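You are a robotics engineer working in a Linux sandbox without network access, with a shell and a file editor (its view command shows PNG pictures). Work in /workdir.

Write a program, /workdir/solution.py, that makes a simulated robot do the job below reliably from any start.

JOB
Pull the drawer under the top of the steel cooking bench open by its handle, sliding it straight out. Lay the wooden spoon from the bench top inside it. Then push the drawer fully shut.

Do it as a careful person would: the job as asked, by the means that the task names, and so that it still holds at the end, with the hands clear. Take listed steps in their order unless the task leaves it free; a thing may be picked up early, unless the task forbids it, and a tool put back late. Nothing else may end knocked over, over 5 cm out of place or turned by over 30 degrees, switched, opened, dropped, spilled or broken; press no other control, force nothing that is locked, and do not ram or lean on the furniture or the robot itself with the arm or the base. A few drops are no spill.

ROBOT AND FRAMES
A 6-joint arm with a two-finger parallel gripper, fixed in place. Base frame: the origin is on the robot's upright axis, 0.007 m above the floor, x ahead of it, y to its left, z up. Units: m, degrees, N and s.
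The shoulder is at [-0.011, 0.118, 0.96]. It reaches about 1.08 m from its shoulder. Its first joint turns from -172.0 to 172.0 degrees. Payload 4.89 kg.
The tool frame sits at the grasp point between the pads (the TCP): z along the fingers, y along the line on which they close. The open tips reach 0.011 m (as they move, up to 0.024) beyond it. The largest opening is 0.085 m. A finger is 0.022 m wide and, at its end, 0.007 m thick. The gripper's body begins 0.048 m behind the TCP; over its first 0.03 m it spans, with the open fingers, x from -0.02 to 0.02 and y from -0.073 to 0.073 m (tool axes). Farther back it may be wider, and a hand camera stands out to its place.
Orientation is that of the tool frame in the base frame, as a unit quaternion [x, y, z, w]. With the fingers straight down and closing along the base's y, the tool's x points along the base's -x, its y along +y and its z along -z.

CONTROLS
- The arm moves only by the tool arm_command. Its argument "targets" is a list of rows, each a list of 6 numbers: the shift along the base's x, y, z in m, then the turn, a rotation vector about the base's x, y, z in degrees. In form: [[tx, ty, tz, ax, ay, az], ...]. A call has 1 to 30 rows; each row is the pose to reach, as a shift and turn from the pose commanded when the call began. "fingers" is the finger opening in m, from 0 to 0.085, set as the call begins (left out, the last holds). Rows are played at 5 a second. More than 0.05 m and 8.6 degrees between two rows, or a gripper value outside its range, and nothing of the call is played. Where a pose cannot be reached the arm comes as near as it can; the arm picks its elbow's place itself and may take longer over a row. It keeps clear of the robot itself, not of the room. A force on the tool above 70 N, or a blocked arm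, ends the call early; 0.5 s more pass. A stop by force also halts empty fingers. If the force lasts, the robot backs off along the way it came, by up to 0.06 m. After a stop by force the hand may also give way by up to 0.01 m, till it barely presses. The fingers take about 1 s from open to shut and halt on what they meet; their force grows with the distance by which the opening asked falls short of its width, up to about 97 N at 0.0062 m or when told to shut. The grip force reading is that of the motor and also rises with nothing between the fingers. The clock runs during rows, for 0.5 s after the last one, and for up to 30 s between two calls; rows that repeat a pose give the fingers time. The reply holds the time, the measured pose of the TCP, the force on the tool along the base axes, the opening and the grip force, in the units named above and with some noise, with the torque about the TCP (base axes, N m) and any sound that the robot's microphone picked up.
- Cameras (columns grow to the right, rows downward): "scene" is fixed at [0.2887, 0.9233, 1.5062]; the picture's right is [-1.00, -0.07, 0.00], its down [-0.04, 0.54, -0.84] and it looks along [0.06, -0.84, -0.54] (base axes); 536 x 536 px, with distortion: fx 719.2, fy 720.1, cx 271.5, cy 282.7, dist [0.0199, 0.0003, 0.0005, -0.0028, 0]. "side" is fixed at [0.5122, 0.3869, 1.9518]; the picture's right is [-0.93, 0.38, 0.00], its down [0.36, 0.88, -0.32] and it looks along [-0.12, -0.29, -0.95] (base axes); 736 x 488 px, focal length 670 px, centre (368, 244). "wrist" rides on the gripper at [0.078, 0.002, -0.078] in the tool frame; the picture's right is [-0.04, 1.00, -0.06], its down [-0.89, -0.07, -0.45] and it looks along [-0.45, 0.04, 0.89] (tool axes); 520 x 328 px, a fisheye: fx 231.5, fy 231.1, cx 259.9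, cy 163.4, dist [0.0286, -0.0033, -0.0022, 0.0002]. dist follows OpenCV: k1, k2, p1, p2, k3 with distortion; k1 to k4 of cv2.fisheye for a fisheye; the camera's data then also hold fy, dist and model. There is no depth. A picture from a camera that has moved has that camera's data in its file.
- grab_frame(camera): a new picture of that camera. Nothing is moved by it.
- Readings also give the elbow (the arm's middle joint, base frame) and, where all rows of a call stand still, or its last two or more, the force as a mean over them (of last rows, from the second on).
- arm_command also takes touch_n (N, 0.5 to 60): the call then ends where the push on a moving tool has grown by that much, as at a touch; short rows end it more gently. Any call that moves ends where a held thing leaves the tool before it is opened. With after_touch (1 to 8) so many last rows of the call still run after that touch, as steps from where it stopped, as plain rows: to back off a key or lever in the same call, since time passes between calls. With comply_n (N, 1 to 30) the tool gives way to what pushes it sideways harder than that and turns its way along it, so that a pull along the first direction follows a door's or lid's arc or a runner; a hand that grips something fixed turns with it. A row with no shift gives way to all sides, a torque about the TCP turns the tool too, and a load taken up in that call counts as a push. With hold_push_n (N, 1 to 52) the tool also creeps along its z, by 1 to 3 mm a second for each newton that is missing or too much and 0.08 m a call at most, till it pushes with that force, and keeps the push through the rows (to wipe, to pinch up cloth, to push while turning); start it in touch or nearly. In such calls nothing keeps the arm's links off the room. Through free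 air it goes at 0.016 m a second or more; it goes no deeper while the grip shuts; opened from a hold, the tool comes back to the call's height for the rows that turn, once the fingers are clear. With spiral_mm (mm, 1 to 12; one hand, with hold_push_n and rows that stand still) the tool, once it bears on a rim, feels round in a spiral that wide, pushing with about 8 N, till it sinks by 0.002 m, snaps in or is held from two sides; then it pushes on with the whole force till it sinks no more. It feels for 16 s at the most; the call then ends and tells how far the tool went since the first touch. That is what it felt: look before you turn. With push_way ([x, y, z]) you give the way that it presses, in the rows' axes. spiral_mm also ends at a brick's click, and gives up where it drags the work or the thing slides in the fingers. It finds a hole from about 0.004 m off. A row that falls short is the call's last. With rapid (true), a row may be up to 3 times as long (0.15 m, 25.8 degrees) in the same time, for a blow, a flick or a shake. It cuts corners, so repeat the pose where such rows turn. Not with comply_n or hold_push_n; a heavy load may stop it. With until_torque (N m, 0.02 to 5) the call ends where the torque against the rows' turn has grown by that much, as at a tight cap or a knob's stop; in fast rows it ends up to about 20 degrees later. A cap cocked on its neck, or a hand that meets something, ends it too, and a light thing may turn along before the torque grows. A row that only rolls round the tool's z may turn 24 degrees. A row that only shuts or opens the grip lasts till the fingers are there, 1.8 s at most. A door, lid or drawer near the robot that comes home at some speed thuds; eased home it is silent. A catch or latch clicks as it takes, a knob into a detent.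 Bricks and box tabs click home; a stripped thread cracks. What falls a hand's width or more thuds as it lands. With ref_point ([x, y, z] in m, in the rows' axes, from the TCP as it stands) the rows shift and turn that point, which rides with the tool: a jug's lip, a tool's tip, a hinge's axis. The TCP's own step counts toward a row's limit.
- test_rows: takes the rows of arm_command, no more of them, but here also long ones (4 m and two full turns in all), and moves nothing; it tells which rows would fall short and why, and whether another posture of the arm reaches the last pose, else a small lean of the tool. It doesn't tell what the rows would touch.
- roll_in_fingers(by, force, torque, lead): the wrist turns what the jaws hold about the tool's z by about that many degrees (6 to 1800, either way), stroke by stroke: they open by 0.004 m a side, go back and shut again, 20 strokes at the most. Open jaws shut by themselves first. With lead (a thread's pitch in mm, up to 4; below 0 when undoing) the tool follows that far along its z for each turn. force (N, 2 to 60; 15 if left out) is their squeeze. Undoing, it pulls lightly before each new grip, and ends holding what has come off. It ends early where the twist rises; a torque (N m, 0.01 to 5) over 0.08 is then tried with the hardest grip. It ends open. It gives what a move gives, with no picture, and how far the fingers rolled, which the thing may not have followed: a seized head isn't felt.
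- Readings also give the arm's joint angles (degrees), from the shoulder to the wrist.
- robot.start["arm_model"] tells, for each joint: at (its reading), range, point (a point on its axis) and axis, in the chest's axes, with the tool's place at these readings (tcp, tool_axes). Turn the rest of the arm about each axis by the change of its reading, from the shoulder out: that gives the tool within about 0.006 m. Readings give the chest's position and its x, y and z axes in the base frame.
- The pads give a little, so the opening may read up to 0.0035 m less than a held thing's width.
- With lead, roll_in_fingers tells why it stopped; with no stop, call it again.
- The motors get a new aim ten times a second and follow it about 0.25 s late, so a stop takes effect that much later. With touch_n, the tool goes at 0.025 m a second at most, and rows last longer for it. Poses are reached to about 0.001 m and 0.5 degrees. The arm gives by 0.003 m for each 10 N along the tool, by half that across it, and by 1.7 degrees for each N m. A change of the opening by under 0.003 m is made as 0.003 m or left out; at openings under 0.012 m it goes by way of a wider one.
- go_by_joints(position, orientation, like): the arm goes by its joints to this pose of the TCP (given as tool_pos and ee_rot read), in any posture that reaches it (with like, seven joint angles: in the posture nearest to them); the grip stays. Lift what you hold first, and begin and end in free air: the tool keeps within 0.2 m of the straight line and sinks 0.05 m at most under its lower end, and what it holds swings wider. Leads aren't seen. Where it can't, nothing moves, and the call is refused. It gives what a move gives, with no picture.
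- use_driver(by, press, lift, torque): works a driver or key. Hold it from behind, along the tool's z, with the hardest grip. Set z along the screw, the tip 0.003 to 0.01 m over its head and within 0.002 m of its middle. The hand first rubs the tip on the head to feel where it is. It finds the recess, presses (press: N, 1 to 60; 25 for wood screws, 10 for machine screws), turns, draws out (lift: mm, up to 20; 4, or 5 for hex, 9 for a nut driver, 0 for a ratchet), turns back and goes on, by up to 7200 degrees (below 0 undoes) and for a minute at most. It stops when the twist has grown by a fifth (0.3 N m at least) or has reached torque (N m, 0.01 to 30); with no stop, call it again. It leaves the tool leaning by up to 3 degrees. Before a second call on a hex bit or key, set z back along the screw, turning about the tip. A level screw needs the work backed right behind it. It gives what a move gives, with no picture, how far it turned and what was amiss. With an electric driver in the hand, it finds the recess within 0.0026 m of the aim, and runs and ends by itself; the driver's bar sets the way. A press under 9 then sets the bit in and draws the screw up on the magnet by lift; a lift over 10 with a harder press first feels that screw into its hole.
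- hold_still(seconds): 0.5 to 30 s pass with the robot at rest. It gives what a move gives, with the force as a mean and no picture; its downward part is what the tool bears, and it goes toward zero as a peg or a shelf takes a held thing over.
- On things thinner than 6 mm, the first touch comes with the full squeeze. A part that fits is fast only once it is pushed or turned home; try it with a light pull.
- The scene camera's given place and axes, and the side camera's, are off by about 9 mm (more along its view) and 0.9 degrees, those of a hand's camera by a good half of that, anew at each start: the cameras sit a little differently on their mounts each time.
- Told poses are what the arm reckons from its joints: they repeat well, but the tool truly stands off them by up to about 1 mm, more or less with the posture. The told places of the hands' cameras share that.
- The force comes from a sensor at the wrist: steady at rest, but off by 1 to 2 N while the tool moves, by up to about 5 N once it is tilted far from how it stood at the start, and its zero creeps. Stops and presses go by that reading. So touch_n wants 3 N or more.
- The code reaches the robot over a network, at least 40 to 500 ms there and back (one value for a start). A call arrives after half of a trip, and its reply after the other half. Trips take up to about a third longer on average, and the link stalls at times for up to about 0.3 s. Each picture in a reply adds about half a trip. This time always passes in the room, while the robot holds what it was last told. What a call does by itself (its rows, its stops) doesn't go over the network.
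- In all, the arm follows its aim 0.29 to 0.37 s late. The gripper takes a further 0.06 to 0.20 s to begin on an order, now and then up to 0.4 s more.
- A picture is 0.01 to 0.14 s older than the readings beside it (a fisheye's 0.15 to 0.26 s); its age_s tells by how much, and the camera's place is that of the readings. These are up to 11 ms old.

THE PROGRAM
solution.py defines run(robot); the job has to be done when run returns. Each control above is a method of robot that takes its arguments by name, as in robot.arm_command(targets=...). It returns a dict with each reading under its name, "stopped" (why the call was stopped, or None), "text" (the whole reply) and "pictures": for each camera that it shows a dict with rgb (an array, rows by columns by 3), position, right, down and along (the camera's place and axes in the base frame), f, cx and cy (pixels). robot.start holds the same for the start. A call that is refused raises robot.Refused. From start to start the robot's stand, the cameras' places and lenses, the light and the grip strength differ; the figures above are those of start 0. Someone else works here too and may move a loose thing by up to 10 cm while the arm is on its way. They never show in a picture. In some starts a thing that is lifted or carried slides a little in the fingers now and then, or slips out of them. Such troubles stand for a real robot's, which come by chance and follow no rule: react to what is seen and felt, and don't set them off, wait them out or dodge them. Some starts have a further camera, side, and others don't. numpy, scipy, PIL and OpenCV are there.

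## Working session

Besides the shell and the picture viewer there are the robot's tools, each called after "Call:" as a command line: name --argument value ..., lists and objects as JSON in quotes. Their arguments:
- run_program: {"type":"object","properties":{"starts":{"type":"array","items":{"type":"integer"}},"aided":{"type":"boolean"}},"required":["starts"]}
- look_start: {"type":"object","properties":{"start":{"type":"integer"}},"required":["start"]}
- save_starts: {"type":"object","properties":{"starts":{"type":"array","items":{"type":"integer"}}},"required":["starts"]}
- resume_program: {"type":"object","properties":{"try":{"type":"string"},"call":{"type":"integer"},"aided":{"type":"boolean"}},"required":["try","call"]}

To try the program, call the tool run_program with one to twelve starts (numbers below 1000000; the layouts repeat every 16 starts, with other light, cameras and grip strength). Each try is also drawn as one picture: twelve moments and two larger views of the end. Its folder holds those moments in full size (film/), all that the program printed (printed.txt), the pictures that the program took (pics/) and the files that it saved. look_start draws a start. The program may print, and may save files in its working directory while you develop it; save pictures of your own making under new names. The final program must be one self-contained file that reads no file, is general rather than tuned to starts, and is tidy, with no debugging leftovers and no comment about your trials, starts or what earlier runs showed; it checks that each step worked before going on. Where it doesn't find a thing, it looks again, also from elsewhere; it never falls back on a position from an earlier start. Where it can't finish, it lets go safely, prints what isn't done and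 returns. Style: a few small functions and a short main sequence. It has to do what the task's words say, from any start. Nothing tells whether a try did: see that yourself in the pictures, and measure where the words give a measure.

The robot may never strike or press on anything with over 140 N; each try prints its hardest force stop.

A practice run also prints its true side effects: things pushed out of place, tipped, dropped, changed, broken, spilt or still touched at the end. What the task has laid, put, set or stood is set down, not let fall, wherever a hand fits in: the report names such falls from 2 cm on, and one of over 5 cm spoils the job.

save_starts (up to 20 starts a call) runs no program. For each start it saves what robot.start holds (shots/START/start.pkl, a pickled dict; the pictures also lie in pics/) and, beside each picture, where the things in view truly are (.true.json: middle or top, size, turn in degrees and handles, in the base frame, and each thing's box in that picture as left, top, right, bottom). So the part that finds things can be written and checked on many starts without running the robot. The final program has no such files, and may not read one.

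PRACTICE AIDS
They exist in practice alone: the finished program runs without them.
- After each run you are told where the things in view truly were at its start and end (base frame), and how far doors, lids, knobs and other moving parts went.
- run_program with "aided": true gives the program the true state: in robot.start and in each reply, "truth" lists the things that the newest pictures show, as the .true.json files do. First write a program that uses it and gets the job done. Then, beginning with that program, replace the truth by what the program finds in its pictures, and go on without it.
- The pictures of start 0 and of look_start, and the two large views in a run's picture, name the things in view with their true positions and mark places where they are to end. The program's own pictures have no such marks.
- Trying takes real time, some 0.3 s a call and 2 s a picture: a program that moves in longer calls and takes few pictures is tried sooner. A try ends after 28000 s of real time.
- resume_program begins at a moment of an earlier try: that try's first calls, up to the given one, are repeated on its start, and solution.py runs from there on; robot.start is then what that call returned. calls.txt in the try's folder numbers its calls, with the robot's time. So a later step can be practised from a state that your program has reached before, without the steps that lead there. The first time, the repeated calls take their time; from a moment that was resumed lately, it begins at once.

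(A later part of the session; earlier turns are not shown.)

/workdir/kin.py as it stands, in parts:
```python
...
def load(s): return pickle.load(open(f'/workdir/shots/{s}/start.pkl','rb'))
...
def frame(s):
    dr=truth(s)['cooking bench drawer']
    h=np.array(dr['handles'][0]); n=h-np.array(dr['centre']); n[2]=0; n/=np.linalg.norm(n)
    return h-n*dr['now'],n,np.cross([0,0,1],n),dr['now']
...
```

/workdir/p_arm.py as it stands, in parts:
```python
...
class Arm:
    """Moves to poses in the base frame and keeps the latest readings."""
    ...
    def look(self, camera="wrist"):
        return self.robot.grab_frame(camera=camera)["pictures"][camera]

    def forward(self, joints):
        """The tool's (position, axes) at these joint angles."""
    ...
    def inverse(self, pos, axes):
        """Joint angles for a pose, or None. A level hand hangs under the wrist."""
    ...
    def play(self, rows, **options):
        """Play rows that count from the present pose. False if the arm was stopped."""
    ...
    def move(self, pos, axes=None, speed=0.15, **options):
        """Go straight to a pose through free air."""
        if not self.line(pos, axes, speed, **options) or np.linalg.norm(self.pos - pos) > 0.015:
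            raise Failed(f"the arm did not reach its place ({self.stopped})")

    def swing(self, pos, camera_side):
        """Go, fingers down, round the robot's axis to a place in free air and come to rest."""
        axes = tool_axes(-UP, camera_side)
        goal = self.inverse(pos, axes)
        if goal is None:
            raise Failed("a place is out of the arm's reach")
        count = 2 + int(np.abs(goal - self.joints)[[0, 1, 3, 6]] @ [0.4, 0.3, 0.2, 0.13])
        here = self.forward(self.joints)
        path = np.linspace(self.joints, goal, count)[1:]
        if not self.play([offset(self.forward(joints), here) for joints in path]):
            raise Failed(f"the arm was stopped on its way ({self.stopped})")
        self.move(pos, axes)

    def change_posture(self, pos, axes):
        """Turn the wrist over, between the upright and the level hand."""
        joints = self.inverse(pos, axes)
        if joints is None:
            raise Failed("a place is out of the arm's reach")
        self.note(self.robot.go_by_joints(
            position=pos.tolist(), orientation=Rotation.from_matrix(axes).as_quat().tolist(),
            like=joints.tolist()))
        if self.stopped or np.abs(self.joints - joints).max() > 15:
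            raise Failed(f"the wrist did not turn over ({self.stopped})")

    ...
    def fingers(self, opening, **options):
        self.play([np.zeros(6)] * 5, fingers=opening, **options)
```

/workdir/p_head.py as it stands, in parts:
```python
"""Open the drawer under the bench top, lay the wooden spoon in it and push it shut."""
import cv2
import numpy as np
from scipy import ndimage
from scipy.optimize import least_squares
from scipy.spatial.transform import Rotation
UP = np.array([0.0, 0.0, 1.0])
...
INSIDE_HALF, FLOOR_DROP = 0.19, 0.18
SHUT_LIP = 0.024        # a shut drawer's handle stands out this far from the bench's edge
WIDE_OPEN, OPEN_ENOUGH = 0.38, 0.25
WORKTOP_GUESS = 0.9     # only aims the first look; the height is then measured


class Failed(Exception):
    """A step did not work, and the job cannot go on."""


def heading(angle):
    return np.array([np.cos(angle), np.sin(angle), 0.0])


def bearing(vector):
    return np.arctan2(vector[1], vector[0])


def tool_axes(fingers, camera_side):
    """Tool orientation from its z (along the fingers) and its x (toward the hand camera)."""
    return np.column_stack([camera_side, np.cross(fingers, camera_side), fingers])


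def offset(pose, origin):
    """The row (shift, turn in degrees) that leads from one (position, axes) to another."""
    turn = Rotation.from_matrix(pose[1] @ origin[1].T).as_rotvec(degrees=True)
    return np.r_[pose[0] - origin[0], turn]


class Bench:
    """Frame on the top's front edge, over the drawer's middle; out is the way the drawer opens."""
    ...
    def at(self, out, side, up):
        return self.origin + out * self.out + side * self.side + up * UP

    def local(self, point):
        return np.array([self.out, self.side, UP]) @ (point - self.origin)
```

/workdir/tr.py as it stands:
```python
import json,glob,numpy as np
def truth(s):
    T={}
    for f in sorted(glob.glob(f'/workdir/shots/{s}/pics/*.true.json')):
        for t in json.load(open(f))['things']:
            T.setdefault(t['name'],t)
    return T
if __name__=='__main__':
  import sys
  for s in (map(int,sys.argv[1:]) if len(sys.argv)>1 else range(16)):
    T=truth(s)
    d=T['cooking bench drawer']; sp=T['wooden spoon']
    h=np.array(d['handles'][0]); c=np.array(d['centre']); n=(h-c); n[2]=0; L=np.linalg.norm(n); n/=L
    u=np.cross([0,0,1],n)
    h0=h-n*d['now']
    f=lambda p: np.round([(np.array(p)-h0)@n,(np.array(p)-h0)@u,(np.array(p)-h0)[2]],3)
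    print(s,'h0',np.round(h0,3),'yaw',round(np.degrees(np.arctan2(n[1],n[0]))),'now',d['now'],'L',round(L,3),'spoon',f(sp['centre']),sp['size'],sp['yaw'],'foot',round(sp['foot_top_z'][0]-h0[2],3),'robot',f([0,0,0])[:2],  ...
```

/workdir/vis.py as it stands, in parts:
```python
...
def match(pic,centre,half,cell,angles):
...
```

```bash
cd /workdir && cat runs/004_start4/pics/005_wrist.json; echo; python - <<'E'
from tr import truth
import os,numpy as np
print(truth(0)['cooking bench drawer'])
for s in [0,1,2,3,7,16,17,23,39]:
    T=truth(s); print(s,T['wooden spoon']['size'],T.get('dish cloth',{}).get('size'),[k for k in T if 'bench' in k])
from kin import load
d=load(0); print(d['arm_model']['range'])
E
python tr.py; head -20 runs/004_start4/calls.txt; cat runs/004_start4/printed.txt | cut -c1-250
```

```text
{"position": [0.3455, -0.3337, 1.2979], "right": [0.6663, 0.7455, 0.0158], "down": [0.663, -0.6021, 0.4449], "along": [0.3411, -0.2859, -0.8954], "f": 214.4, "cx": 273.1, "cy": 165.1, "fy": 214.0, "dist": [0.0777, -0.0054, -0.0025, -0.0004], "model": "fisheye", "age_s": 0.181}
{'name': 'cooking bench drawer', 'centre': [0.644, 0.026, 0.754], 'handles': [[0.521, 0.168, 0.827]], 'moves': 'slides', 'axis': [-0.65, 0.76, 0.0], 'now': 0.086, 'shut_open': [0.0, 0.495], 'box': [-13, 291, 253, 510]}
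0 [0.299, 0.048, 0.016] None ['cooking bench drawer']
1 [0.299, 0.048, 0.016] None ['cooking bench drawer']
2 [0.299, 0.048, 0.016] None ['cooking bench drawer']
3 [0.299, 0.048, 0.016] None ['cooking bench drawer']
7 [0.299, 0.048, 0.016] None ['cooking bench drawer']
16 [0.299, 0.048, 0.016] None ['cooking bench drawer']
17 [0.299, 0.048, 0.016] None ['cooking bench drawer']
23 [0.299, 0.048, 0.016] None ['cooking bench drawer']
39 [0.299, 0.048, 0.016] None ['cooking bench drawer']
[[-170.0, 170.0], [-95.0, 112.0], [0.0, 0.0], [2.0, 164.0], [-66.0, 273.0], [-170.0, 170.0], [-175.0, 175.0]]
0 h0 [0.577 0.103 0.827] yaw 131 now 0.086 L 0.188 spoon [-0.176  0.081  0.075] [0.299, 0.048, 0.016] -49.0 foot 0.065 robot [0.3   0.504] 2
1 h0 [ 0.624 -0.373  0.839] yaw 85 now 0.0 L 0.189 spoon [-0.176  0.081  0.075] [0.299, 0.048, 0.016] -96.0 foot 0.065 robot [0.312 0.657] 2
2 h0 [ 0.707 -0.456  0.838] yaw 85 now 0.0928 L 0.189 spoon [-0.176  0.08   0.075] [0.299, 0.048, 0.016] -94.0 foot 0.065 robot [0.398 0.741] 5
3 h0 [ 0.503 -0.442  0.826] yaw 83 now 0.0 L 0.188 spoon [-0.176  0.081  0.075] [0.299, 0.048, 0.016] -97.0 foot 0.065 robot [0.38  0.551] 2
4 h0 [ 0.536 -0.347  0.84 ] yaw 86 now 0.0 L 0.189 spoon [-0.176  0.081  0.074] [0.299, 0.048, 0.016] -95.0 foot 0.064 robot [0.306 0.56 ] 8
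5 h0 [0.769 0.158 0.831] yaw 133 now 0.0576 L 0.189 spoon [-0.176  0.08   0.075] [0.299, 0.048, 0.016] -47.0 foot 0.065 robot [0.405 0.672] 7
6 h0 [0.784 0.166 0.833] yaw 131 now 0.0734 L 0.189 spoon [-0.176  0.08   0.075] [0.299, 0.048, 0.016] -49.0 foot 0.065 robot [0.385 0.703] 2
7 h0 [ 0.786 -0.326  0.832] yaw 130 now 0.0394 L 0.189 spoon [-0.176  0.08   0.074] [0.299, 0.048, 0.016] -50.0 foot 0.064 robot [0.757 0.389] 2
8 h0 [0.359 0.646 0.844] yaw -173 now 0.0 L 0.188 spoon [-0.176  0.08   0.074] [0.299, 0.048, 0.016] 7.0 foot 0.064 robot [0.432 0.6  ] 8
9 h0 [0.734 0.108 0.833] yaw 133 now 0.0363 L 0.189 spoon [-0.177  0.079  0.074] [0.299, 0.048, 0.016] -46.0 foot 0.064 robot [0.427 0.607] 3
10 h0 [ 0.184 -0.603  0.835] yaw 49 now 0.0 L 0.189 spoon [-0.175  0.081  0.075] [0.299, 0.048, 0.016] -131.0 foot 0.065 robot [0.337 0.533] 2
11 h0 [ 0.653 -0.442  0.828] yaw 85 now 0.0958 L 0.189 spoon [-0.176  0.08   0.074] [0.299, 0.048, 0.016] -96.0 foot 0.064 robot [0.378 0.692] 2
12 h0 [0.661 0.199 0.838] yaw 132 now 0.0706 L 0.188 spoon [-0.175  0.081  0.074] [0.299, 0.048, 0.016] -48.0 foot 0.064 robot [0.295 0.624] 2
13 h0 [0.817 0.108 0.832] yaw 132 now 0.0 L 0.188 spoon [-0.175  0.081  0.074] [0.299, 0.048, 0.016] -48.0 foot 0.064 robot [0.469 0.678] 5
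14 h0 [ 0.655 -0.419  0.83 ] yaw 84 now 0.0693 L 0.188 spoon [-0.176  0.08   0.074] [0.299, 0.048, 0.016] -96.0 foot 0.064 robot [0.343 0.698] 3
15 h0 [ 0.602 -0.36   0.841] yaw 97 now 0.0485 L 0.188 spoon [-0.175  0.081  0.075] [0.299, 0.048, 0.016] -83.0 foot 0.065 robot [0.431 0.553] 2
1 1.7 s arm_command
2 7.5 s arm_command
3 8.4 s arm_command
4 8.5 s grab_frame
5 12.9 s arm_command
6 13.8 s arm_command
7 13.9 s grab_frame
8 16.5 s arm_command
9 17.4 s arm_command
10 17.5 s grab_frame
11 22.0 s arm_command
12 23.0 s arm_command
13 23.1 s grab_frame
14 29.2 s arm_command
15 30.2 s arm_command
16 30.2 s grab_frame
17 31.8 s arm_command
18 35.5 s arm_command
19 36.6 s arm_command
20 37.6 s arm_command
top -0.00010000000000002368
edge -0.012606786145008413
plan -0.13 50.0 0.404 0.20284387900000006
grip True -0.00932126216438453 0.0241 [ 0.0181 -0.13   -0.0614]
pull [ 0.0676 -0.1305 -0.0613] [0.0393 3.5126 1.3   ] None
pull [ 0.4072 -0.132  -0.0612] [-0.7373 -3.5646  2.    ] 0.0241 [   8.6   41.9    0.   106.1   57.6 -143.6  -90. ] None
spoon 0.0119
carry 0.0119 None
floor -0.17609999999999995 0.0119 stopped in row 18: the force on the tool changed by as much as was asked; the commanded pose now lies on the row's line, as far along as the tool got
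lip 0.37459728167278666
shut [ 0.0334 -0.0001 -0.0414] [ 0.7681  0.4583 -1.3   ]
```

```bash
cd /workdir && cat p_head.py p_arm.py > /tmp/m.py && python - <<'E'
import sys; sys.path.insert(0,'/tmp')
from m import *; from kin import load,frame
import time
np.set_printoptions(suppress=True,precision=3,linewidth=200)
for s in (7,23,39,55,13):
    class R: start=load(s)
    arm=Arm(R); h0,n,u,now=frame(s); b=Bench(h0-0.026*n+0.0645*UP,bearing(n))
    if s==7: print(np.array(arm.model['point']),arm.model['tcp'],arm.model['at'])
    print(s,'j1',b.local(arm.chest+arm.model['point'][0]))
    for o,sd,up in [(-0.05,0.08,0.025),(-0.09,0.08,0.025),(-0.19,0.08,0.025),(-0.09,0.08,0.12),(-0.06,0.08,0.27),(0.1,-0.1,0.2),(-0.04,-0.1,0.05)]:
        out=[]
        for lean in np.radians([0,10,20,30]):
            ax=tool_axes(-UP*np.cos(lean)-b.out*np.sin(lean),b.out*np.cos(lean)-UP*np.sin(lean))
            t=time.time(); j=arm.inverse(b.at(o,sd,up),ax); out.append(None if j is None else int(j[3]))
        print('  ',o,sd,up,out,round(time.time()-t,3))
E
```

```text
[[ 0.06   0.     0.   ]
 [ 0.073  0.137  0.   ]
 [ 0.073  0.137  0.   ]
 [ 0.052  0.008  0.425]
 [ 0.443 -0.029  0.438]
 [ 0.455  0.097  0.438]
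 [ 0.554  0.088  0.338]] [0.554, 0.0875, 0.1958] [-5.44, -1.11, 0.0, 89.21, 88.08, 90.01, -5.43]
7 j1 [0.744 0.344 0.064]
   -0.05 0.08 0.025 [45, 59, 69, 77] 0.006
   -0.09 0.08 0.025 [28, 47, 59, 69] 0.005
   -0.19 0.08 0.025 [None, None, 21, 40] 0.007
   -0.09 0.08 0.12 [None, 36, 51, 63] 0.006
   -0.06 0.08 0.27 [None, None, 37, 52] 0.007
   0.1 -0.1 0.2 [38, 52, 63, 73] 0.006
   -0.04 -0.1 0.05 [None, 32, 47, 58] 0.007
23 j1 [0.745 0.343 0.064]
   -0.05 0.08 0.025 [45, 59, 69, 77] 0.006
   -0.09 0.08 0.025 [28, 47, 59, 69] 0.006
   -0.19 0.08 0.025 [None, None, 21, 40] 0.007
   -0.09 0.08 0.12 [None, 36, 51, 63] 0.006
   -0.06 0.08 0.27 [None, None, 37, 52] 0.007
   0.1 -0.1 0.2 [39, 52, 64, 73] 0.006
   -0.04 -0.1 0.05 [None, 32, 47, 58] 0.007
39 j1 [0.744 0.344 0.064]
   -0.05 0.08 0.025 [45, 59, 69, 77] 0.006
   -0.09 0.08 0.025 [28, 47, 59, 69] 0.006
   -0.19 0.08 0.025 [None, None, 21, 40] 0.007
   -0.09 0.08 0.12 [None, 36, 51, 63] 0.006
   -0.06 0.08 0.27 [None, None, 37, 52] 0.007
   0.1 -0.1 0.2 [39, 52, 63, 73] 0.006
   -0.04 -0.1 0.05 [None, 32, 47, 58] 0.007
55 j1 [0.744 0.344 0.064]
   -0.05 0.08 0.025 [45, 59, 69, 77] 0.006
   -0.09 0.08 0.025 [28, 47, 59, 69] 0.006
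   -0.19 0.08 0.025 [None, None, 21, 40] 0.007
   -0.09 0.08 0.12 [None, 36, 51, 63] 0.006
   -0.06 0.08 0.27 [None, None, 37, 52] 0.007
   0.1 -0.1 0.2 [38, 52, 63, 73] 0.006
   -0.04 -0.1 0.05 [None, 32, 47, 58] 0.007
13 j1 [0.455 0.633 0.063]
   -0.05 0.08 0.025 [70, 77, 83, 89] 0.006
   -0.09 0.08 0.025 [63, 71, 78, 84] 0.006
   -0.19 0.08 0.025 [40, 52, 62, 69] 0.006
   -0.09 0.08 0.12 [53, 63, 71, 78] 0.006
   -0.06 0.08 0.27 [32, 46, 56, 65] 0.007
   0.1 -0.1 0.2 [24, 35, 44, 51] 0.006
   -0.04 -0.1 0.05 [17, 33, 44, 51] 0.007
```

```bash
cd /workdir && python - <<'E'
import re
s=open('p_arm.py').read()
old=s[s.index('    def swing(self'):s.index('    def change_posture')]
new='''    def hanging(self, pos, camera_side):
        """Fingers-down axes for a place, pitched as little as the arm's reach allows."""
        for degrees in (0, 10, -10, 20, -20, 30, -30):
            axes = hanging_hand(camera_side, degrees)
            joints = self.inverse(pos, axes)
            if joints is not None and joints[3] > 25:
                return axes
        raise Failed("a place is out of the arm's reach")

    def swing(self, pos, camera_side):
        """Go, fingers down, round the robot's axis to a place in free air and come to rest."""
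        axes = self.hanging(pos, camera_side)
        goal = self.inverse(pos, axes)
        count = 2 + int(np.abs(goal - self.joints) @ [0.4, 0.3, 0, 0.2, 0.05, 0.15, 0.13])
        here = self.forward(self.joints)
        path = np.linspace(self.joints, goal, count)[1:]
        if not self.play([offset(self.forward(joints), here) for joints in path]):
            raise Failed(f"the arm was stopped on its way ({self.stopped})")
        self.move(pos, axes)

'''
open('p_arm.py','w').write(s.replace(old,new))
s=open('p_head.py').read()
s=s.replace('''def offset(pose''','''def hanging_hand(camera_side, pitch=0.0):
    """Fingers down, then pitched by so many degrees away from the camera's side."""
    cos, sin = np.cos(np.radians(pitch)), np.sin(np.radians(pitch))
    return tool_axes(-UP * cos - camera_side * sin, camera_side * cos - UP * sin)


def offset(pose''').replace('SHUT_LIP = 0.024 ','SHUT_LIP = 0.027 ').replace('import least_squares','import least_squares, minimize')
open('p_head.py','w').write(s)
E
cat > p_see.py <<'E'
# ---------------------------------------------------------------- seeing

def project(picture, points):
    """Pixels (column, row) at which the picture shows these points."""
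    rays = points - np.array(picture["position"])
    x, y, z = (rays @ picture[axis] for axis in ("right", "down", "along"))
    k = list(picture.get("dist", [])) + [0.0] * 5
    if picture.get("model") == "fisheye":
        radius = np.hypot(x, y) + 1e-12
        angle = np.arctan2(radius, z)
        scale = angle * np.polyval(k[3::-1] + [1], angle**2) / radius
    else:
        z = np.maximum(z, 1e-3)
        scale = np.polyval([k[1], k[0], 1], np.minimum((x * x + y * y) / z**2, 1)) / z
    return np.stack([picture["cx"] + picture["f"] * x * scale,
                     picture["cy"] + picture.get("fy", picture["f"]) * y * scale], -1)


def sample(image, pixels):
    """The image's values at these pixels; zero outside it."""
    table = np.clip(pixels, -9, 9999).astype(np.float32).reshape(-1, pixels.shape[-2], 2)
    values = cv2.remap(image.astype(np.float32), table, None, cv2.INTER_LINEAR)
    return values.reshape(pixels.shape[:-1] + image.shape[2:])


def steps(half, step):
    return np.arange(-round(half / step), round(half / step) + 1) * step


def patch(centre, angle, half_length, half_width, cell):
    """A level grid of points; its rows follow one another in the direction of the angle."""
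    return (centre + steps(half_length, cell)[:, None, None] * heading(angle)
            + steps(half_width, cell)[:, None] * heading(angle + np.pi / 2))


def log_colours(picture):
    return np.log(cv2.GaussianBlur(picture["rgb"].astype(np.float32), (0, 0), 0.7) + 12)


def woodiness(picture):
    """How much more orange than the picture's own grey each pixel is, from 0 to 1."""
    red, green, blue = log_colours(picture).transpose(2, 0, 1)
    lit = green > np.log(70)
    yellow, warm = (hue - np.median(hue[lit]) for hue in (green - blue, red - blue))
    return np.clip((np.minimum(yellow, 0.6 * warm) - 0.05) / 0.2, 0, 1)


def spoon_template(points, angle, cell):
    """The spoon's outline as a zero-mean pattern, and the zone round it that counts."""
    along, across = points @ heading(angle), points @ heading(angle + np.pi / 2)
    stem = np.hypot(along - np.clip(along, -0.1, SPOON_HALF - 0.006), across) - STEM / 2
    bowl = (np.hypot((along + SPOON_HALF - 0.038) / 0.038, across / 0.024) - 1) * 0.024
    body, zone = (np.clip((margin - np.minimum(stem, bowl)) / cell + 0.5, 0, 1)
                  for margin in (0.0005, 0.02))
    pattern = body - zone * body.sum() / zone.sum()
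    return pattern / np.linalg.norm(pattern), zone


def likeness(wood, pattern, zone, weigh):
    """Normalised correlation with the spoon's template; weigh sums an image under a kernel."""
    spread = weigh(wood**2, zone) - weigh(wood, zone)**2 / zone.sum()
    return weigh(wood, pattern) / np.sqrt(spread + 0.01 * zone.sum())


def match_spoon(picture, centre, reach):
    """The likeliest place of the spoon on the level through centre."""
    cell = 0.006
    points = patch(centre, 0, reach + 0.18, reach + 0.18, cell)
    wood = sample(woodiness(picture), project(picture, points))
    kernel = patch(np.zeros(3), 0, 0.18, 0.18, cell)
    found = []
    for angle in np.radians(np.arange(0, 360, 5)):
        scores = likeness(wood, *spoon_template(kernel, angle, cell), lambda image, weights:
                          cv2.filter2D(image, -1, weights, borderType=cv2.BORDER_CONSTANT))
        found.append(Spoon(scores.max(), points.reshape(-1, 3)[scores.argmax()], angle))
    return max(found, key=lambda spoon: spoon.score)


def fit_spoon(pictures, spoon):
    """Refine a match. Pictures from more than one place also give its height."""
    cell = 0.002
    woods = [woodiness(picture) for picture in pictures]
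    template = spoon_template(patch(np.zeros(3), 0, 0.18, 0.05, cell), 0, cell)
    ray = pictures[0]["position"] - spoon.centre
    ways = np.array([heading(spoon.angle), heading(spoon.angle + np.pi / 2),
                     ray / ray[2] * (len(pictures) > 1)])

    def misfit(change):
        points = patch(spoon.centre + change[:3] @ ways, spoon.angle + change[3], 0.18, 0.05, cell)
        return -np.mean([likeness(sample(wood, project(picture, points)), *template, np.vdot)
                         for picture, wood in zip(pictures, woods)])
    start = min((np.array([0, 0, rise, 0]) for rise in steps(0.08, 0.004)), key=misfit)
    simplex = start + np.r_[np.zeros((1, 4)), np.diag([0.006, 0.003, 0.005, 0.03])]
    fit = minimize(misfit, start, method="Nelder-Mead", options={"initial_simplex": simplex})
    return Spoon(-fit.fun, spoon.centre + fit.x[:3] @ ways, spoon.angle + fit.x[3])


def edge_score(picture, starts, ends, pieces):
    """For each line from start to end: the share of it that the picture shows as an edge."""
    share = np.linspace(0, 1, 5 * pieces)[:, None]
    pixels = project(picture, starts[..., None, :] + share * (ends - starts)[..., None, :])
    along = np.gradient(pixels, axis=-2)
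    along /= np.linalg.norm(along, axis=-1, keepdims=True) + 1e-9
    right, down = (sample(slope, pixels) for slope in np.gradient(log_colours(picture), axis=(1, 0)))
    across = down * along[..., :1] - right * along[..., 1:]
    astray = right * along[..., :1] + down * along[..., 1:]
    shape = pixels.shape[:-2] + (pieces, 5, 3)
    contrast = np.linalg.norm(across.reshape(shape).mean(-2), axis=-1)
    clutter = np.linalg.norm(astray.reshape(shape), axis=-1).mean(-1)
    return np.mean(contrast / (contrast + 3 * clutter + 0.04), axis=-1)


E
python - <<'E'
s=open('/workdir/p_head.py').read()
s=s.replace('import cv2\n','from collections import namedtuple\n\nimport cv2\n').replace('''WORKTOP_GUESS = 0.9 ''','''# The spoon (m): half its length, and the thickness of its stem.
SPOON_HALF, STEM = 0.15, 0.012
WORKTOP_GUESS = 0.9 ''').replace('''

class Failed''','''
Spoon = namedtuple("Spoon", "score centre angle")   # the angle points from the bowl along the stem


class Failed''')
open('/workdir/p_head.py','w').write(s)
E
cat > dev4.py <<'E'
import pickle,time
np.set_printoptions(suppress=True,linewidth=200,precision=4)
def run(robot):
    arm=Arm(robot); rng=np.random.default_rng(int(abs(arm.pos[0])*1e4))
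    T={t['name']:t for t in robot.start['truth']}
    dr=T['cooking bench drawer']; h=np.array(dr['handles'][0]); n=h-np.array(dr['centre']); n[2]=0; n/=np.linalg.norm(n)
    h0=h-n*dr['now']; b=Bench(h0-0.026*n+0.0645*UP,bearing(n),SHUT_LIP+dr['now'])
    V={'b':(b.origin,b.angle,b.lip),'sp':T['wooden spoon']}
    c=max((match_spoon(p,np.array([0.2,0,WORKTOP_GUESS]),0.82) for k,p in robot.start['pictures'].items() if k=='scene'),key=lambda s:s.score).centre
    away=heading(bearing(c)); r=min(c@away-0.08,0.72)
    arm.move(np.r_[arm.pos[:2],1.25],fingers=0.085)
    for k,rr in (('a',r-0.2),('b',r)):
        arm.swing(rr*away+1.23*UP,-away); V['v'+k]=arm.look()
    o=heading(b.angle+rng.normal(0,0.02)); e=rng.normal(0,0.015); s=0.08+rng.uniform(-0.1,0.1)
    for k,p in (('c',(-0.06,s,0.25)),('d',(0.08,s-0.1,0.2)),('e',(0.25,s,0.2))):
        arm.swing(b.at(p[0]+e,p[1],p[2]),o); V['v'+k]=arm.look()
    arm.swing(b.at(-0.05,-0.05,0.1),o); arm.fingers(0.0); V['f']=arm.look(); V['fpose']=(arm.pos,arm.axes)
    arm.fingers(0.06)
    arm.swing(b.at(-0.08,0.08,0.1),o); r=robot.grab_frame(camera='wrist'); V['s']=r['pictures']['wrist']; V['spose']=(arm.pos,arm.axes)
    V['sp2']={t['name']:t for t in r['truth']}.get('wooden spoon')
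    pickle.dump(V,open('views.pkl','wb'))
E
cat p_head.py p_see.py p_arm.py dev4.py > solution.py && python -c "
import solution as S,numpy as np,time
from kin import *
for s in (0,7):
  d=load(s); t=time.time(); sp=S.match_spoon(d['pictures']['scene'],np.array([.2,0,.9]),.82); print(sp,time.time()-t); print(S.fit_spoon([d['pictures']['scene']],sp),time.time()-t,truth(s)['wooden spoon'])
"
```

```text
Spoon(score=np.float64(0.8678449216126316), centre=array([ 0.656, -0.096,  0.9  ]), angle=np.float64(2.2689280275926285)) 1.380134105682373
Spoon(score=np.float64(0.8527185431361116), centre=array([ 0.6583, -0.1001,  0.9   ]), angle=np.float64(2.2758690021877115)) 1.425422191619873 {'name': 'wooden spoon', 'centre': [0.631, -0.083, 0.902], 'size': [0.299, 0.048, 0.016], 'yaw': -49.0, 'tilt': 3, 'foot_top_z': [0.892, 0.912], 'handles': [[0.593, -0.037, 0.9]], 'box': [48, 210, 139, 290]}
Spoon(score=np.float64(0.7293780558120524), centre=array([ 0.812, -0.528,  0.9  ]), angle=np.float64(2.2689280275926285)) 1.3816349506378174
Spoon(score=np.float64(0.7075789524613258), centre=array([ 0.811 , -0.5278,  0.9   ]), angle=np.float64(2.2547105882148304)) 1.4295375347137451 {'name': 'wooden spoon', 'centre': [0.839, -0.512, 0.906], 'size': [0.299, 0.048, 0.016], 'yaw': -50.0, 'tilt': 3, 'foot_top_z': [0.896, 0.916], 'handles': [[0.801, -0.467, 0.905]], 'box': [69, 290, 217, 311]}
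```

Call:
run_program --starts '[112,113,114,115,116,117,118,119,120,121,122,123]' --aided true

```text
start 112: the program ran to its end; ended at 59 s after 25 calls; force stops 0; side effects: none; picture: runs/013_start112/film.png
truly, at the start (base frame, m): cooking bench drawer middle [0.644, 0.026, 0.754], slid to 0.086 (shut 0.0, open 0.495); wooden spoon middle [0.631, -0.083, 0.902], turned -49.0 degrees
truly, at the end (base frame, m): cooking bench drawer middle [0.644, 0.026, 0.754], slid to 0.086 (shut 0.0, open 0.495); wooden spoon middle [0.631, -0.083, 0.902], turned -49.0 degrees; dish cloth middle [0.658, -0.298, 0.894], its own corners [[0.677, -0.078, 0.894], [0.446, -0.272, 0.895], [0.638, -0.508, 0.894], [0.869, -0.312, 0.894]], 100% lying open; right hot plate heat dial middle [0.921, 0.11, 0.937], turned to 210.0 degrees (shut 210.0, open 0.0); noodle bowl middle [0.371, -0.41, 0.934], turned 6.0 degrees
truly, parts that move: cooking bench drawer slides from 0 (shut) to 495 (open) mm: 86 at the start, 86 to 86 on the way, 86 at the end; right hot plate heat dial turns from 210 (shut) to 0 (open) degrees: 210 at the start, 210 to 210 on the way, 210 at the end

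start 113: the program ran to its end; ended at 48 s after 24 calls; force stops 0; side effects: none; picture: runs/013_start113/film.png
truly, at the start (base frame, m): cooking bench drawer middle [0.606, -0.561, 0.766], slid to 0.0 (shut 0.0, open 0.495); wooden spoon middle [0.527, -0.541, 0.914], turned -96.0 degrees; noodle bowl middle [0.152, -0.502, 0.949], turned -112.0 degrees; dish cloth middle [0.389, -0.709, 0.906], its own corners [[0.562, -0.571, 0.906], [0.262, -0.538, 0.907], [0.223, -0.839, 0.906], [0.524, -0.871, 0.906]], 100% lying open; kettle lid middle [0.124, -0.803, 1.12], turned to -0.0 degrees (shut 0.0, open 82.0)
truly, at the end (base frame, m): cooking bench drawer middle [0.606, -0.561, 0.766], slid to 0.0 (shut 0.0, open 0.495); wooden spoon middle [0.527, -0.541, 0.914], turned -96.0 degrees; dish cloth middle [0.389, -0.709, 0.906], its own corners [[0.562, -0.571, 0.906], [0.262, -0.538, 0.907], [0.223, -0.839, 0.906], [0.524, -0.871, 0.906]], 100% lying open; right hot plate heat dial middle [0.866, -0.618, 0.949], turned to 210.0 degrees (shut 210.0, open 0.0); noodle bowl middle [0.152, -0.502, 0.949], turned -112.0 degrees
truly, parts that move: cooking bench drawer slides from 0 (shut) to 495 (open) mm: 0 at the start, 0 to 0 on the way, 0 at the end; kettle lid turns from 0 (shut) to 82 (open) degrees: -0 at the start, -0 to -0 on the way, -0 at the end; right hot plate heat dial turns from 210 (shut) to 0 (open) degrees: 210 at the start, 210 to 210 on the way, 210 at the end

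start 114: the program ran to its end; ended at 52 s after 25 calls; force stops 0; side effects: none; picture: runs/013_start114/film.png
truly, at the start (base frame, m): cooking bench drawer middle [0.699, -0.551, 0.765], slid to 0.0928 (shut 0.0, open 0.495); wooden spoon middle [0.613, -0.625, 0.913], turned -94.0 degrees; cooking bench drawer inside top [0.69, -0.679, 0.723], turned 176.0 degrees
truly, at the end (base frame, m): cooking bench drawer middle [0.699, -0.551, 0.765], slid to 0.0928 (shut 0.0, open 0.495); wooden spoon middle [0.613, -0.625, 0.913], turned -94.0 degrees; dish cloth middle [0.48, -0.796, 0.905], its own corners [[0.649, -0.654, 0.905], [0.348, -0.628, 0.906], [0.316, -0.93, 0.905], [0.618, -0.955, 0.905]], 100% lying open; right hot plate heat dial middle [0.954, -0.695, 0.948], turned to 210.0 degrees (shut 210.0, open 0.0)
truly, parts that move: cooking bench drawer slides from 0 (shut) to 495 (open) mm: 92.8 at the start, 92.8 to 92.8 on the way, 92.8 at the end; right hot plate heat dial turns from 210 (shut) to 0 (open) degrees: 210 at the start, 210 to 210 on the way, 210 at the end

start 115: the program ran to its end; ended at 49 s after 24 calls; force stops 0; side effects: none; picture: runs/013_start115/film.png
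truly, at the start (base frame, m): cooking bench drawer middle [0.481, -0.629, 0.753], slid to 0.0 (shut 0.0, open 0.495); wooden spoon middle [0.402, -0.607, 0.901], turned -97.0 degrees; noodle bowl middle [0.009, -0.633, 0.938], turned -47.0 degrees; kettle lid middle [-0.006, -0.861, 1.107], turned to -0.0 degrees (shut 0.0, open 82.0); kettle switch middle [-0.046, -0.758, 0.93], turned to 0.0 degrees (shut 0.0, open 14.0); dish cloth middle [0.261, -0.772, 0.893], its own corners [[0.437, -0.638, 0.893], [0.138, -0.598, 0.894], [0.092, -0.899, 0.893], [0.393, -0.937, 0.893]], 100% lying open; kettle middle [-0.034, -0.857, 1.006], turned 173.0 degrees; kettle base middle [-0.003, -0.86, 0.904], turned 173.0 degrees
truly, at the end (base frame, m): cooking bench drawer middle [0.481, -0.629, 0.753], slid to 0.0 (shut 0.0, open 0.495); wooden spoon middle [0.402, -0.607, 0.901], turned -97.0 degrees; dish cloth middle [0.261, -0.772, 0.893], its own corners [[0.437, -0.638, 0.893], [0.138, -0.598, 0.894], [0.092, -0.899, 0.893], [0.393, -0.937, 0.893]], 100% lying open; right hot plate heat dial middle [0.74, -0.692, 0.936], turned to 210.0 degrees (shut 210.0, open 0.0); noodle bowl middle [0.009, -0.633, 0.938], turned -47.0 degrees
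truly, parts that move: cooking bench drawer slides from 0 (shut) to 495 (open) mm: 0 at the start, 0 to 0 on the way, 0 at the end; kettle lid turns from 0 (shut) to 82 (open) degrees: -0 at the start, -0 to -0 on the way, -0 at the end; kettle switch turns from 0 (shut) to 14 (open) degrees: 0 at the start, 0 to 0 on the way, 0 at the end; right hot plate heat dial turns from 210 (shut) to 0 (open) degrees: 210 at the start, 210 to 210 on the way, 210 at the end

start 116: the program ran to its end; ended at 55 s after 25 calls; force stops 0; side effects: none; picture: runs/013_start116/film.png
truly, at the start (base frame, m): cooking bench drawer middle [0.522, -0.535, 0.766], slid to 0.0 (shut 0.0, open 0.495); wooden spoon middle [0.442, -0.516, 0.914], turned -95.0 degrees
truly, at the end (base frame, m): cooking bench drawer middle [0.522, -0.535, 0.766], slid to 0.0 (shut 0.0, open 0.495); wooden spoon middle [0.442, -0.516, 0.914], turned -95.0 degrees; dish cloth middle [0.308, -0.687, 0.907], its own corners [[0.478, -0.545, 0.907], [0.178, -0.518, 0.908], [0.145, -0.82, 0.907], [0.446, -0.846, 0.907]], 100% lying open; right hot plate heat dial middle [0.783, -0.587, 0.949], turned to 210.0 degrees (shut 210.0, open 0.0); noodle bowl middle [0.04, -0.553, 0.951], turned -107.0 degrees
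truly, parts that move: cooking bench drawer slides from 0 (shut) to 495 (open) mm: 0 at the start, 0 to 0 on the way, 0 at the end; right hot plate heat dial turns from 210 (shut) to 0 (open) degrees: 210 at the start, 210 to 210 on the way, 210 at the end

start 117: the program ran to its end; ended at 53 s after 25 calls; force stops 0; side effects: none; picture: runs/013_start117/film.png
truly, at the start (base frame, m): cooking bench drawer middle [0.858, 0.061, 0.758], slid to 0.0576 (shut 0.0, open 0.495); wooden spoon middle [0.829, -0.026, 0.906], turned -47.0 degrees
truly, at the end (base frame, m): cooking bench drawer middle [0.858, 0.061, 0.758], slid to 0.0576 (shut 0.0, open 0.495); wooden spoon middle [0.829, -0.026, 0.906], turned -47.0 degrees; dish cloth middle [0.863, -0.241, 0.898], its own corners [[0.875, -0.02, 0.898], [0.651, -0.222, 0.899], [0.85, -0.451, 0.898], [1.074, -0.248, 0.898]], 100% lying open; right hot plate heat dial middle [1.113, 0.176, 0.94], turned to 210.0 degrees (shut 210.0, open 0.0); noodle bowl middle [0.519, -0.311, 0.937], turned -66.0 degrees
truly, parts that move: cooking bench drawer slides from 0 (shut) to 495 (open) mm: 57.6 at the start, 57.6 to 57.6 on the way, 57.6 at the end; right hot plate heat dial turns from 210 (shut) to 0 (open) degrees: 210 at the start, 210 to 210 on the way, 210 at the end

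start 118: the program ran to its end; ended at 43 s after 25 calls; force stops 0; side effects: none; picture: runs/013_start118/film.png
truly, at the start (base frame, m): cooking bench drawer middle [0.859, 0.079, 0.759], slid to 0.0734 (shut 0.0, open 0.495); wooden spoon middle [0.838, -0.02, 0.908], turned -49.0 degrees; noodle bowl middle [0.499, -0.323, 0.942], turned -76.0 degrees; kettle switch middle [0.647, -0.453, 0.937], turned to 0.0 degrees (shut 0.0, open 14.0); kettle lid middle [0.75, -0.492, 1.114], turned to -0.0 degrees (shut 0.0, open 82.0)
truly, at the end (base frame, m): cooking bench drawer middle [0.859, 0.079, 0.759], slid to 0.0734 (shut 0.0, open 0.495); wooden spoon middle [0.838, -0.02, 0.908], turned -49.0 degrees; dish cloth middle [0.865, -0.235, 0.9], its own corners [[0.884, -0.015, 0.9], [0.653, -0.209, 0.901], [0.845, -0.445, 0.9], [1.076, -0.25, 0.9]], 100% lying open; right hot plate heat dial middle [1.128, 0.173, 0.942], turned to 210.0 degrees (shut 210.0, open 0.0)
truly, parts that move: cooking bench drawer slides from 0 (shut) to 495 (open) mm: 73.4 at the start, 73.4 to 73.4 on the way, 73.4 at the end; kettle switch turns from 0 (shut) to 14 (open) degrees: 0 at the start, 0 to 0 on the way, 0 at the end; kettle lid turns from 0 (shut) to 82 (open) degrees: -0 at the start, -0 to -0 on the way, -0 at the end; right hot plate heat dial turns from 210 (shut) to 0 (open) degrees: 210 at the start, 210 to 210 on the way, 210 at the end

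start 119: the program ran to its end; ended at 52 s after 24 calls; force stops 0; side effects: none; picture: runs/013_start119/film.png
truly, at the start (base frame, m): cooking bench drawer middle [0.883, -0.44, 0.758], slid to 0.0394 (shut 0.0, open 0.495); wooden spoon middle [0.839, -0.512, 0.906], turned -50.0 degrees; noodle bowl middle [0.529, -0.76, 0.94], turned -81.0 degrees
truly, at the end (base frame, m): cooking bench drawer middle [0.883, -0.44, 0.758], slid to 0.0394 (shut 0.0, open 0.495); wooden spoon middle [0.839, -0.512, 0.906], turned -50.0 degrees; dish cloth middle [0.864, -0.728, 0.899], its own corners [[0.885, -0.508, 0.899], [0.652, -0.7, 0.9], [0.841, -0.938, 0.899], [1.074, -0.744, 0.899]], 100% lying open; right hot plate heat dial middle [1.131, -0.323, 0.941], turned to 210.0 degrees (shut 210.0, open 0.0); noodle bowl middle [0.529, -0.76, 0.94], turned -81.0 degrees
truly, parts that move: cooking bench drawer slides from 0 (shut) to 495 (open) mm: 39.4 at the start, 39.4 to 39.4 on the way, 39.4 at the end; right hot plate heat dial turns from 210 (shut) to 0 (open) degrees: 210 at the start, 210 to 210 on the way, 210 at the end

start 120: the program ran to its end; ended at 44 s after 24 calls; force stops 0; side effects: none; picture: runs/013_start120/film.png
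truly, at the start (base frame, m): cooking bench drawer middle [0.546, 0.668, 0.77], slid to 0.0 (shut 0.0, open 0.495); wooden spoon middle [0.543, 0.587, 0.918], turned 7.0 degrees; noodle bowl middle [0.559, 0.203, 0.952], turned 53.0 degrees
truly, at the end (base frame, m): cooking bench drawer middle [0.546, 0.668, 0.77], slid to 0.0 (shut 0.0, open 0.495); wooden spoon middle [0.543, 0.587, 0.918], turned 7.0 degrees; dish cloth middle [0.736, 0.488, 0.911], its own corners [[0.565, 0.628, 0.911], [0.596, 0.327, 0.912], [0.899, 0.354, 0.911], [0.866, 0.655, 0.911]], 100% lying open; right hot plate heat dial middle [0.546, 0.935, 0.953], turned to 210.0 degrees (shut 210.0, open 0.0); noodle bowl middle [0.559, 0.203, 0.952], turned 53.0 degrees
truly, parts that move: cooking bench drawer slides from 0 (shut) to 495 (open) mm: 0 at the start, 0 to 0 on the way, 0 at the end; right hot plate heat dial turns from 210 (shut) to 0 (open) degrees: 210 at the start, 210 to 210 on the way, 210 at the end

start 121: the program ran to its end; ended at 45 s after 24 calls; force stops 0; side effects: none; picture: runs/013_start121/film.png
truly, at the start (base frame, m): cooking bench drawer middle [0.839, -0.003, 0.759], slid to 0.0363 (shut 0.0, open 0.495); wooden spoon middle [0.798, -0.075, 0.907], turned -46.0 degrees; noodle bowl middle [0.487, -0.343, 0.939], turned -94.0 degrees; dish cloth middle [0.835, -0.289, 0.899], its own corners [[0.843, -0.068, 0.9], [0.623, -0.274, 0.901], [0.826, -0.5, 0.9], [1.047, -0.293, 0.9]], 100% lying open
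truly, at the end (base frame, m): cooking bench drawer middle [0.839, -0.003, 0.759], slid to 0.0363 (shut 0.0, open 0.495); wooden spoon middle [0.798, -0.075, 0.907], turned -46.0 degrees; dish cloth middle [0.835, -0.289, 0.899], its own corners [[0.843, -0.068, 0.9], [0.623, -0.274, 0.901], [0.826, -0.5, 0.9], [1.047, -0.293, 0.9]], 100% lying open; right hot plate heat dial middle [1.077, 0.132, 0.942], turned to 210.0 degrees (shut 210.0, open 0.0); noodle bowl middle [0.487, -0.343, 0.939], turned -94.0 degrees
truly, parts that move: cooking bench drawer slides from 0 (shut) to 495 (open) mm: 36.3 at the start, 36.3 to 36.3 on the way, 36.3 at the end; right hot plate heat dial turns from 210 (shut) to 0 (open) degrees: 210 at the start, 210 to 210 on the way, 210 at the end

start 122: the program crashed; ended at 12 s after 4 calls; force stops 0; side effects: none; picture: runs/013_start122/film.png
truly, at the start (base frame, m): cooking bench drawer middle [0.061, -0.746, 0.762], slid to 0.0 (shut 0.0, open 0.495); wooden spoon middle [0.008, -0.683, 0.91], turned -131.0 degrees
truly, at the end (base frame, m): cooking bench drawer middle [0.061, -0.746, 0.762], slid to 0.0 (shut 0.0, open 0.495); wooden spoon middle [0.008, -0.683, 0.91], turned -131.0 degrees
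truly, parts that move: cooking bench drawer slides from 0 (shut) to 495 (open) mm: 0 at the start, 0 to 0 on the way, 0 at the end
Traceback (most recent call last):
  File "solution.py", line 305, in run
    arm.swing(rr*away+1.23*UP,-away); V['v'+k]=arm.look()
    ~~~~~~~~~^^^^^^^^^^^^^^^^^^^^^^^
  File "solution.py", line 272, in swing
    self.move(pos, axes)
    ~~~~~~~~~^^^^^^^^^^^
  File "solution.py", line 252, in move
    raise Failed(f"the arm did not reach its place ({self.stopped})")
<run_path>.Failed: the arm did not reach its place (None)

start 123: the program ran to its end; ended at 50 s after 24 calls; force stops 0; side effects: none; picture: runs/013_start123/film.png
truly, at the start (base frame, m): cooking bench drawer middle [0.644, -0.535, 0.754], slid to 0.0958 (shut 0.0, open 0.495); wooden spoon middle [0.556, -0.61, 0.902], turned -96.0 degrees
truly, at the end (base frame, m): cooking bench drawer middle [0.644, -0.535, 0.754], slid to 0.0958 (shut 0.0, open 0.495); wooden spoon middle [0.556, -0.61, 0.902], turned -96.0 degrees; dish cloth middle [0.419, -0.778, 0.894], its own corners [[0.591, -0.64, 0.895], [0.291, -0.607, 0.895], [0.253, -0.909, 0.894], [0.554, -0.94, 0.894]], 100% lying open; right hot plate heat dial middle [0.895, -0.687, 0.937], turned to 210.0 degrees (shut 210.0, open 0.0)
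truly, parts that move: cooking bench drawer slides from 0 (shut) to 495 (open) mm: 95.8 at the start, 95.8 to 95.8 on the way, 95.8 at the end; right hot plate heat dial turns from 210 (shut) to 0 (open) degrees: 210 at the start, 210 to 210 on the way, 210 at the end
```

View /workdir/runs/013_start122/film.png

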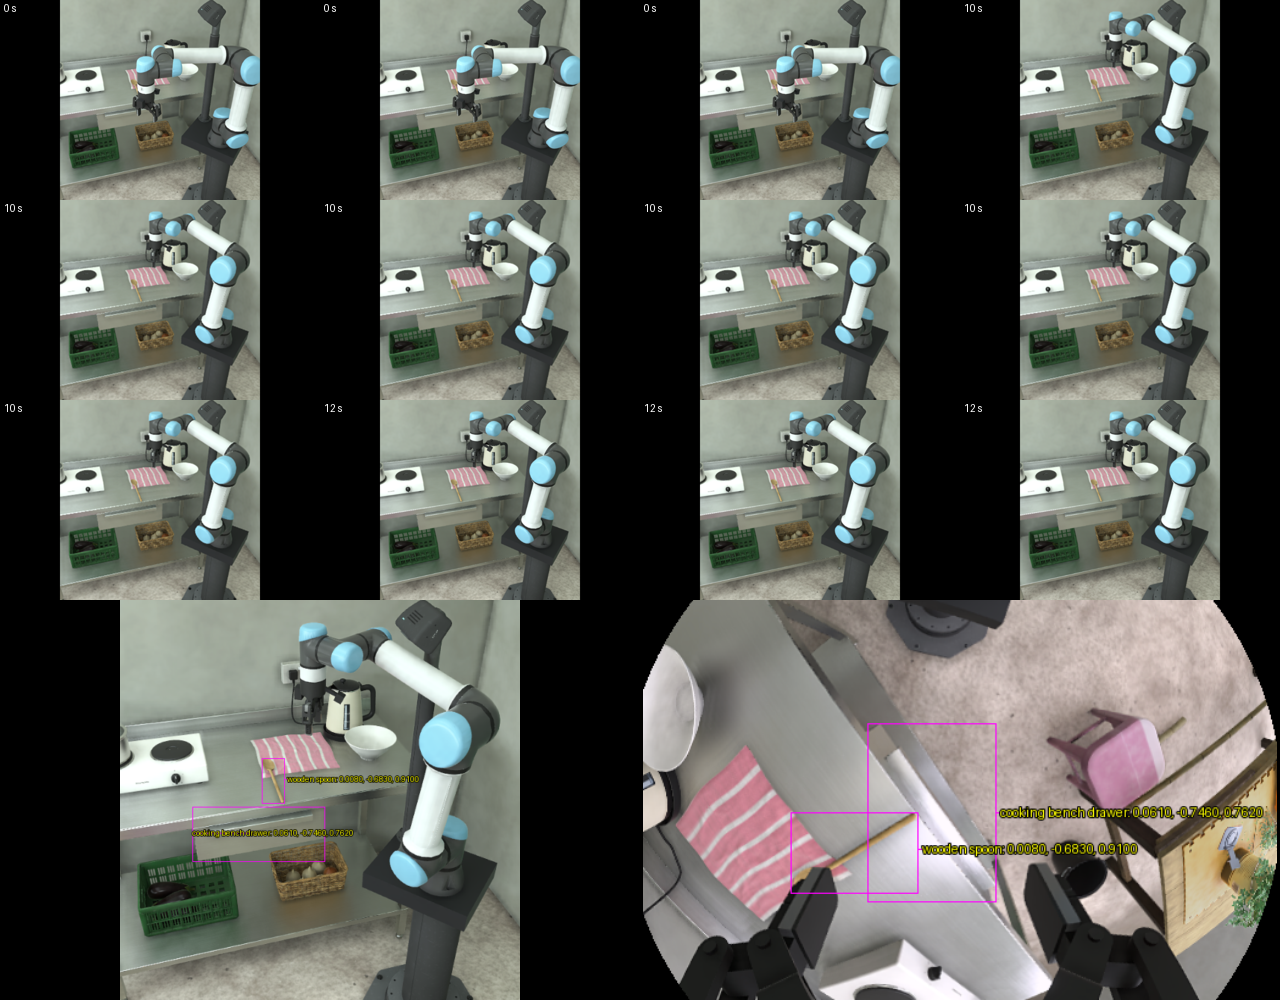

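```bash
cd /workdir && cat runs/013_start122/calls.txt; python - <<'E'
import solution as S,numpy as np,json,cv2
from kin import *
np.set_printoptions(suppress=True,precision=2,linewidth=200)
for s in (10,26):
  class R: start=load(s)
  arm=S.Arm(R); print(arm.pos,arm.joints,arm.model['point'][0],arm.model['range'],arm.model['at'])
p=json.load(open('runs/013_start122/pics/000_scene.json')); p['rgb']=cv2.imread('runs/013_start122/pics/000_scene.png')[:,:,::-1]
sp=S.match_spoon(p,np.array([.2,0,.9]),.82); print(sp); c=sp.centre
away=S.heading(S.bearing(c)); r=min(c@away-0.08,0.72)
for rr in (r-0.2,r-0.1,r):
    pos=rr*away+1.23*S.UP; ax=arm.hanging(pos,-away); print(pos,ax[:,2],arm.inverse(pos,ax))
for s in range(16):
    d=load(s); print(s,d['arm_model']['point'][0],d['tool_pos'],d['joint angles'],d['arm_model']['range'][0])
E
```

```text
1 2.9 s arm_command
2 9.8 s arm_command
3 10.9 s arm_command
4 12.0 s arm_command
[ 0.1  -0.47  1.13] [-101.6   -5.     0.    96.3   91.4   90.  -101.6] [0.06, 0.0, 0.0] [[-170.0, 170.0], [-95.0, 112.0], [0.0, 0.0], [2.0, 164.0], [-66.0, 273.0], [-170.0, 170.0], [-175.0, 175.0]] [-101.6, -5.04, 0.0, 96.35, 91.43, 90.05, -101.59]
[ 0.11 -0.59  1.13] [-98.8  10.9   0.   80.5  91.3  89.9 -98.7] [0.06, 0.0, 0.0] [[-170.0, 170.0], [-95.0, 112.0], [0.0, 0.0], [2.0, 164.0], [-66.0, 273.0], [-170.0, 170.0], [-175.0, 175.0]] [-98.78, 10.86, 0.0, 80.52, 91.35, 89.94, -98.74]
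Spoon(score=np.float64(0.7240847585805164), centre=array([ 0.01, -0.71,  0.9 ]), angle=np.float64(0.8726646259971648))
[ 0.   -0.43  1.23] [ 0. -0. -1.] [-115.08   -8.73    0.     85.16   76.44   90.    -25.72]
[ 0.01 -0.53  1.23] [ 0. -0. -1.] [-110.24    5.13    0.     71.79   76.92   90.    -20.88]
[ 0.01 -0.63  1.23] [ 0. -0. -1.] [-106.93   20.2     0.     53.03   73.23   90.    -17.57]
0 [0.06, 0.0, 0.0] [0.3445, 0.3286, 1.1544] [31.2, -10.6, 0.0, 97.9, 87.3, 90.0, 31.2] [-170.0, 170.0]
1 [0.06, 0.0, 0.0] [0.5096, 0.0235, 1.1074] [-14.4, -8.4, 0.0, 102.9, 94.7, 89.9, -14.3] [-170.0, 170.0]
2 [0.06, 0.0, 0.0] [0.3939, -0.4585, 1.1163] [-67.6, 8.1, 0.0, 85.2, 93.3, 90.0, -67.6] [-170.0, 170.0]
3 [0.06, 0.0, 0.0] [0.3299, -0.3235, 1.0891] [-68.7, -12.3, 0.0, 108.7, 96.5, 90.0, -68.8] [-170.0, 170.0]
4 [0.06, 0.0, 0.0] [0.1628, -0.4415, 1.1287] [-94.1, -8.0, 0.0, 99.5, 91.5, 90.0, -93.9] [-170.0, 170.0]
5 [0.06, 0.0, 0.0] [0.5807, -0.1518, 1.1548] [-30.5, 4.5, 0.0, 83.6, 88.2, 90.0, -30.5] [-170.0, 170.0]
6 [0.06, 0.0, 0.0] [0.4313, 0.1212, 1.1742] [-2.0, -16.7, 0.0, 99.5, 82.7, 90.0, -2.0] [-170.0, 170.0]
7 [0.06, 0.0, 0.0] [0.554, 0.0875, 1.156] [-5.4, -1.1, 0.0, 89.2, 88.1, 90.0, -5.4] [-170.0, 170.0]
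8 [0.06, 0.0, 0.0] [0.5658, 0.2803, 1.1392] [15.6, 9.5, 0.0, 80.1, 89.7, 90.0, 15.6] [-170.0, 170.0]
9 [0.06, 0.0, 0.0] [0.512, -0.0022, 1.2012] [-17.6, -7.5, 0.0, 88.4, 81.0, 90.0, -17.6] [-170.0, 170.0]
10 [0.06, 0.0, 0.0] [0.0995, -0.4728, 1.1328] [-101.6, -5.0, 0.0, 96.3, 91.4, 90.0, -101.6] [-170.0, 170.0]
11 [0.06, 0.0, 0.0] [0.4773, -0.2938, 1.1956] [-50.4, 0.6, 0.0, 81.7, 82.2, 90.0, -50.4] [-170.0, 170.0]
12 [0.06, 0.0, 0.0] [0.2912, 0.4062, 1.172] [43.7, -5.8, 0.0, 91.2, 85.5, 90.0, 43.7] [-170.0, 170.0]
13 [0.06, 0.0, 0.0] [0.4786, -0.3079, 1.1851] [-51.3, 1.7, 0.0, 82.1, 83.8, 90.0, -51.2] [-170.0, 170.0]
14 [0.06, 0.0, 0.0] [0.4246, -0.3306, 1.1368] [-58.0, -2.5, 0.0, 93.3, 90.8, 90.0, -58.0] [-170.0, 170.0]
15 [0.06, 0.0, 0.0] [0.5327, -0.2866, 1.1121] [-45.2, 6.1, 0.0, 88.0, 94.2, 90.1, -45.2] [-170.0, 170.0]
```

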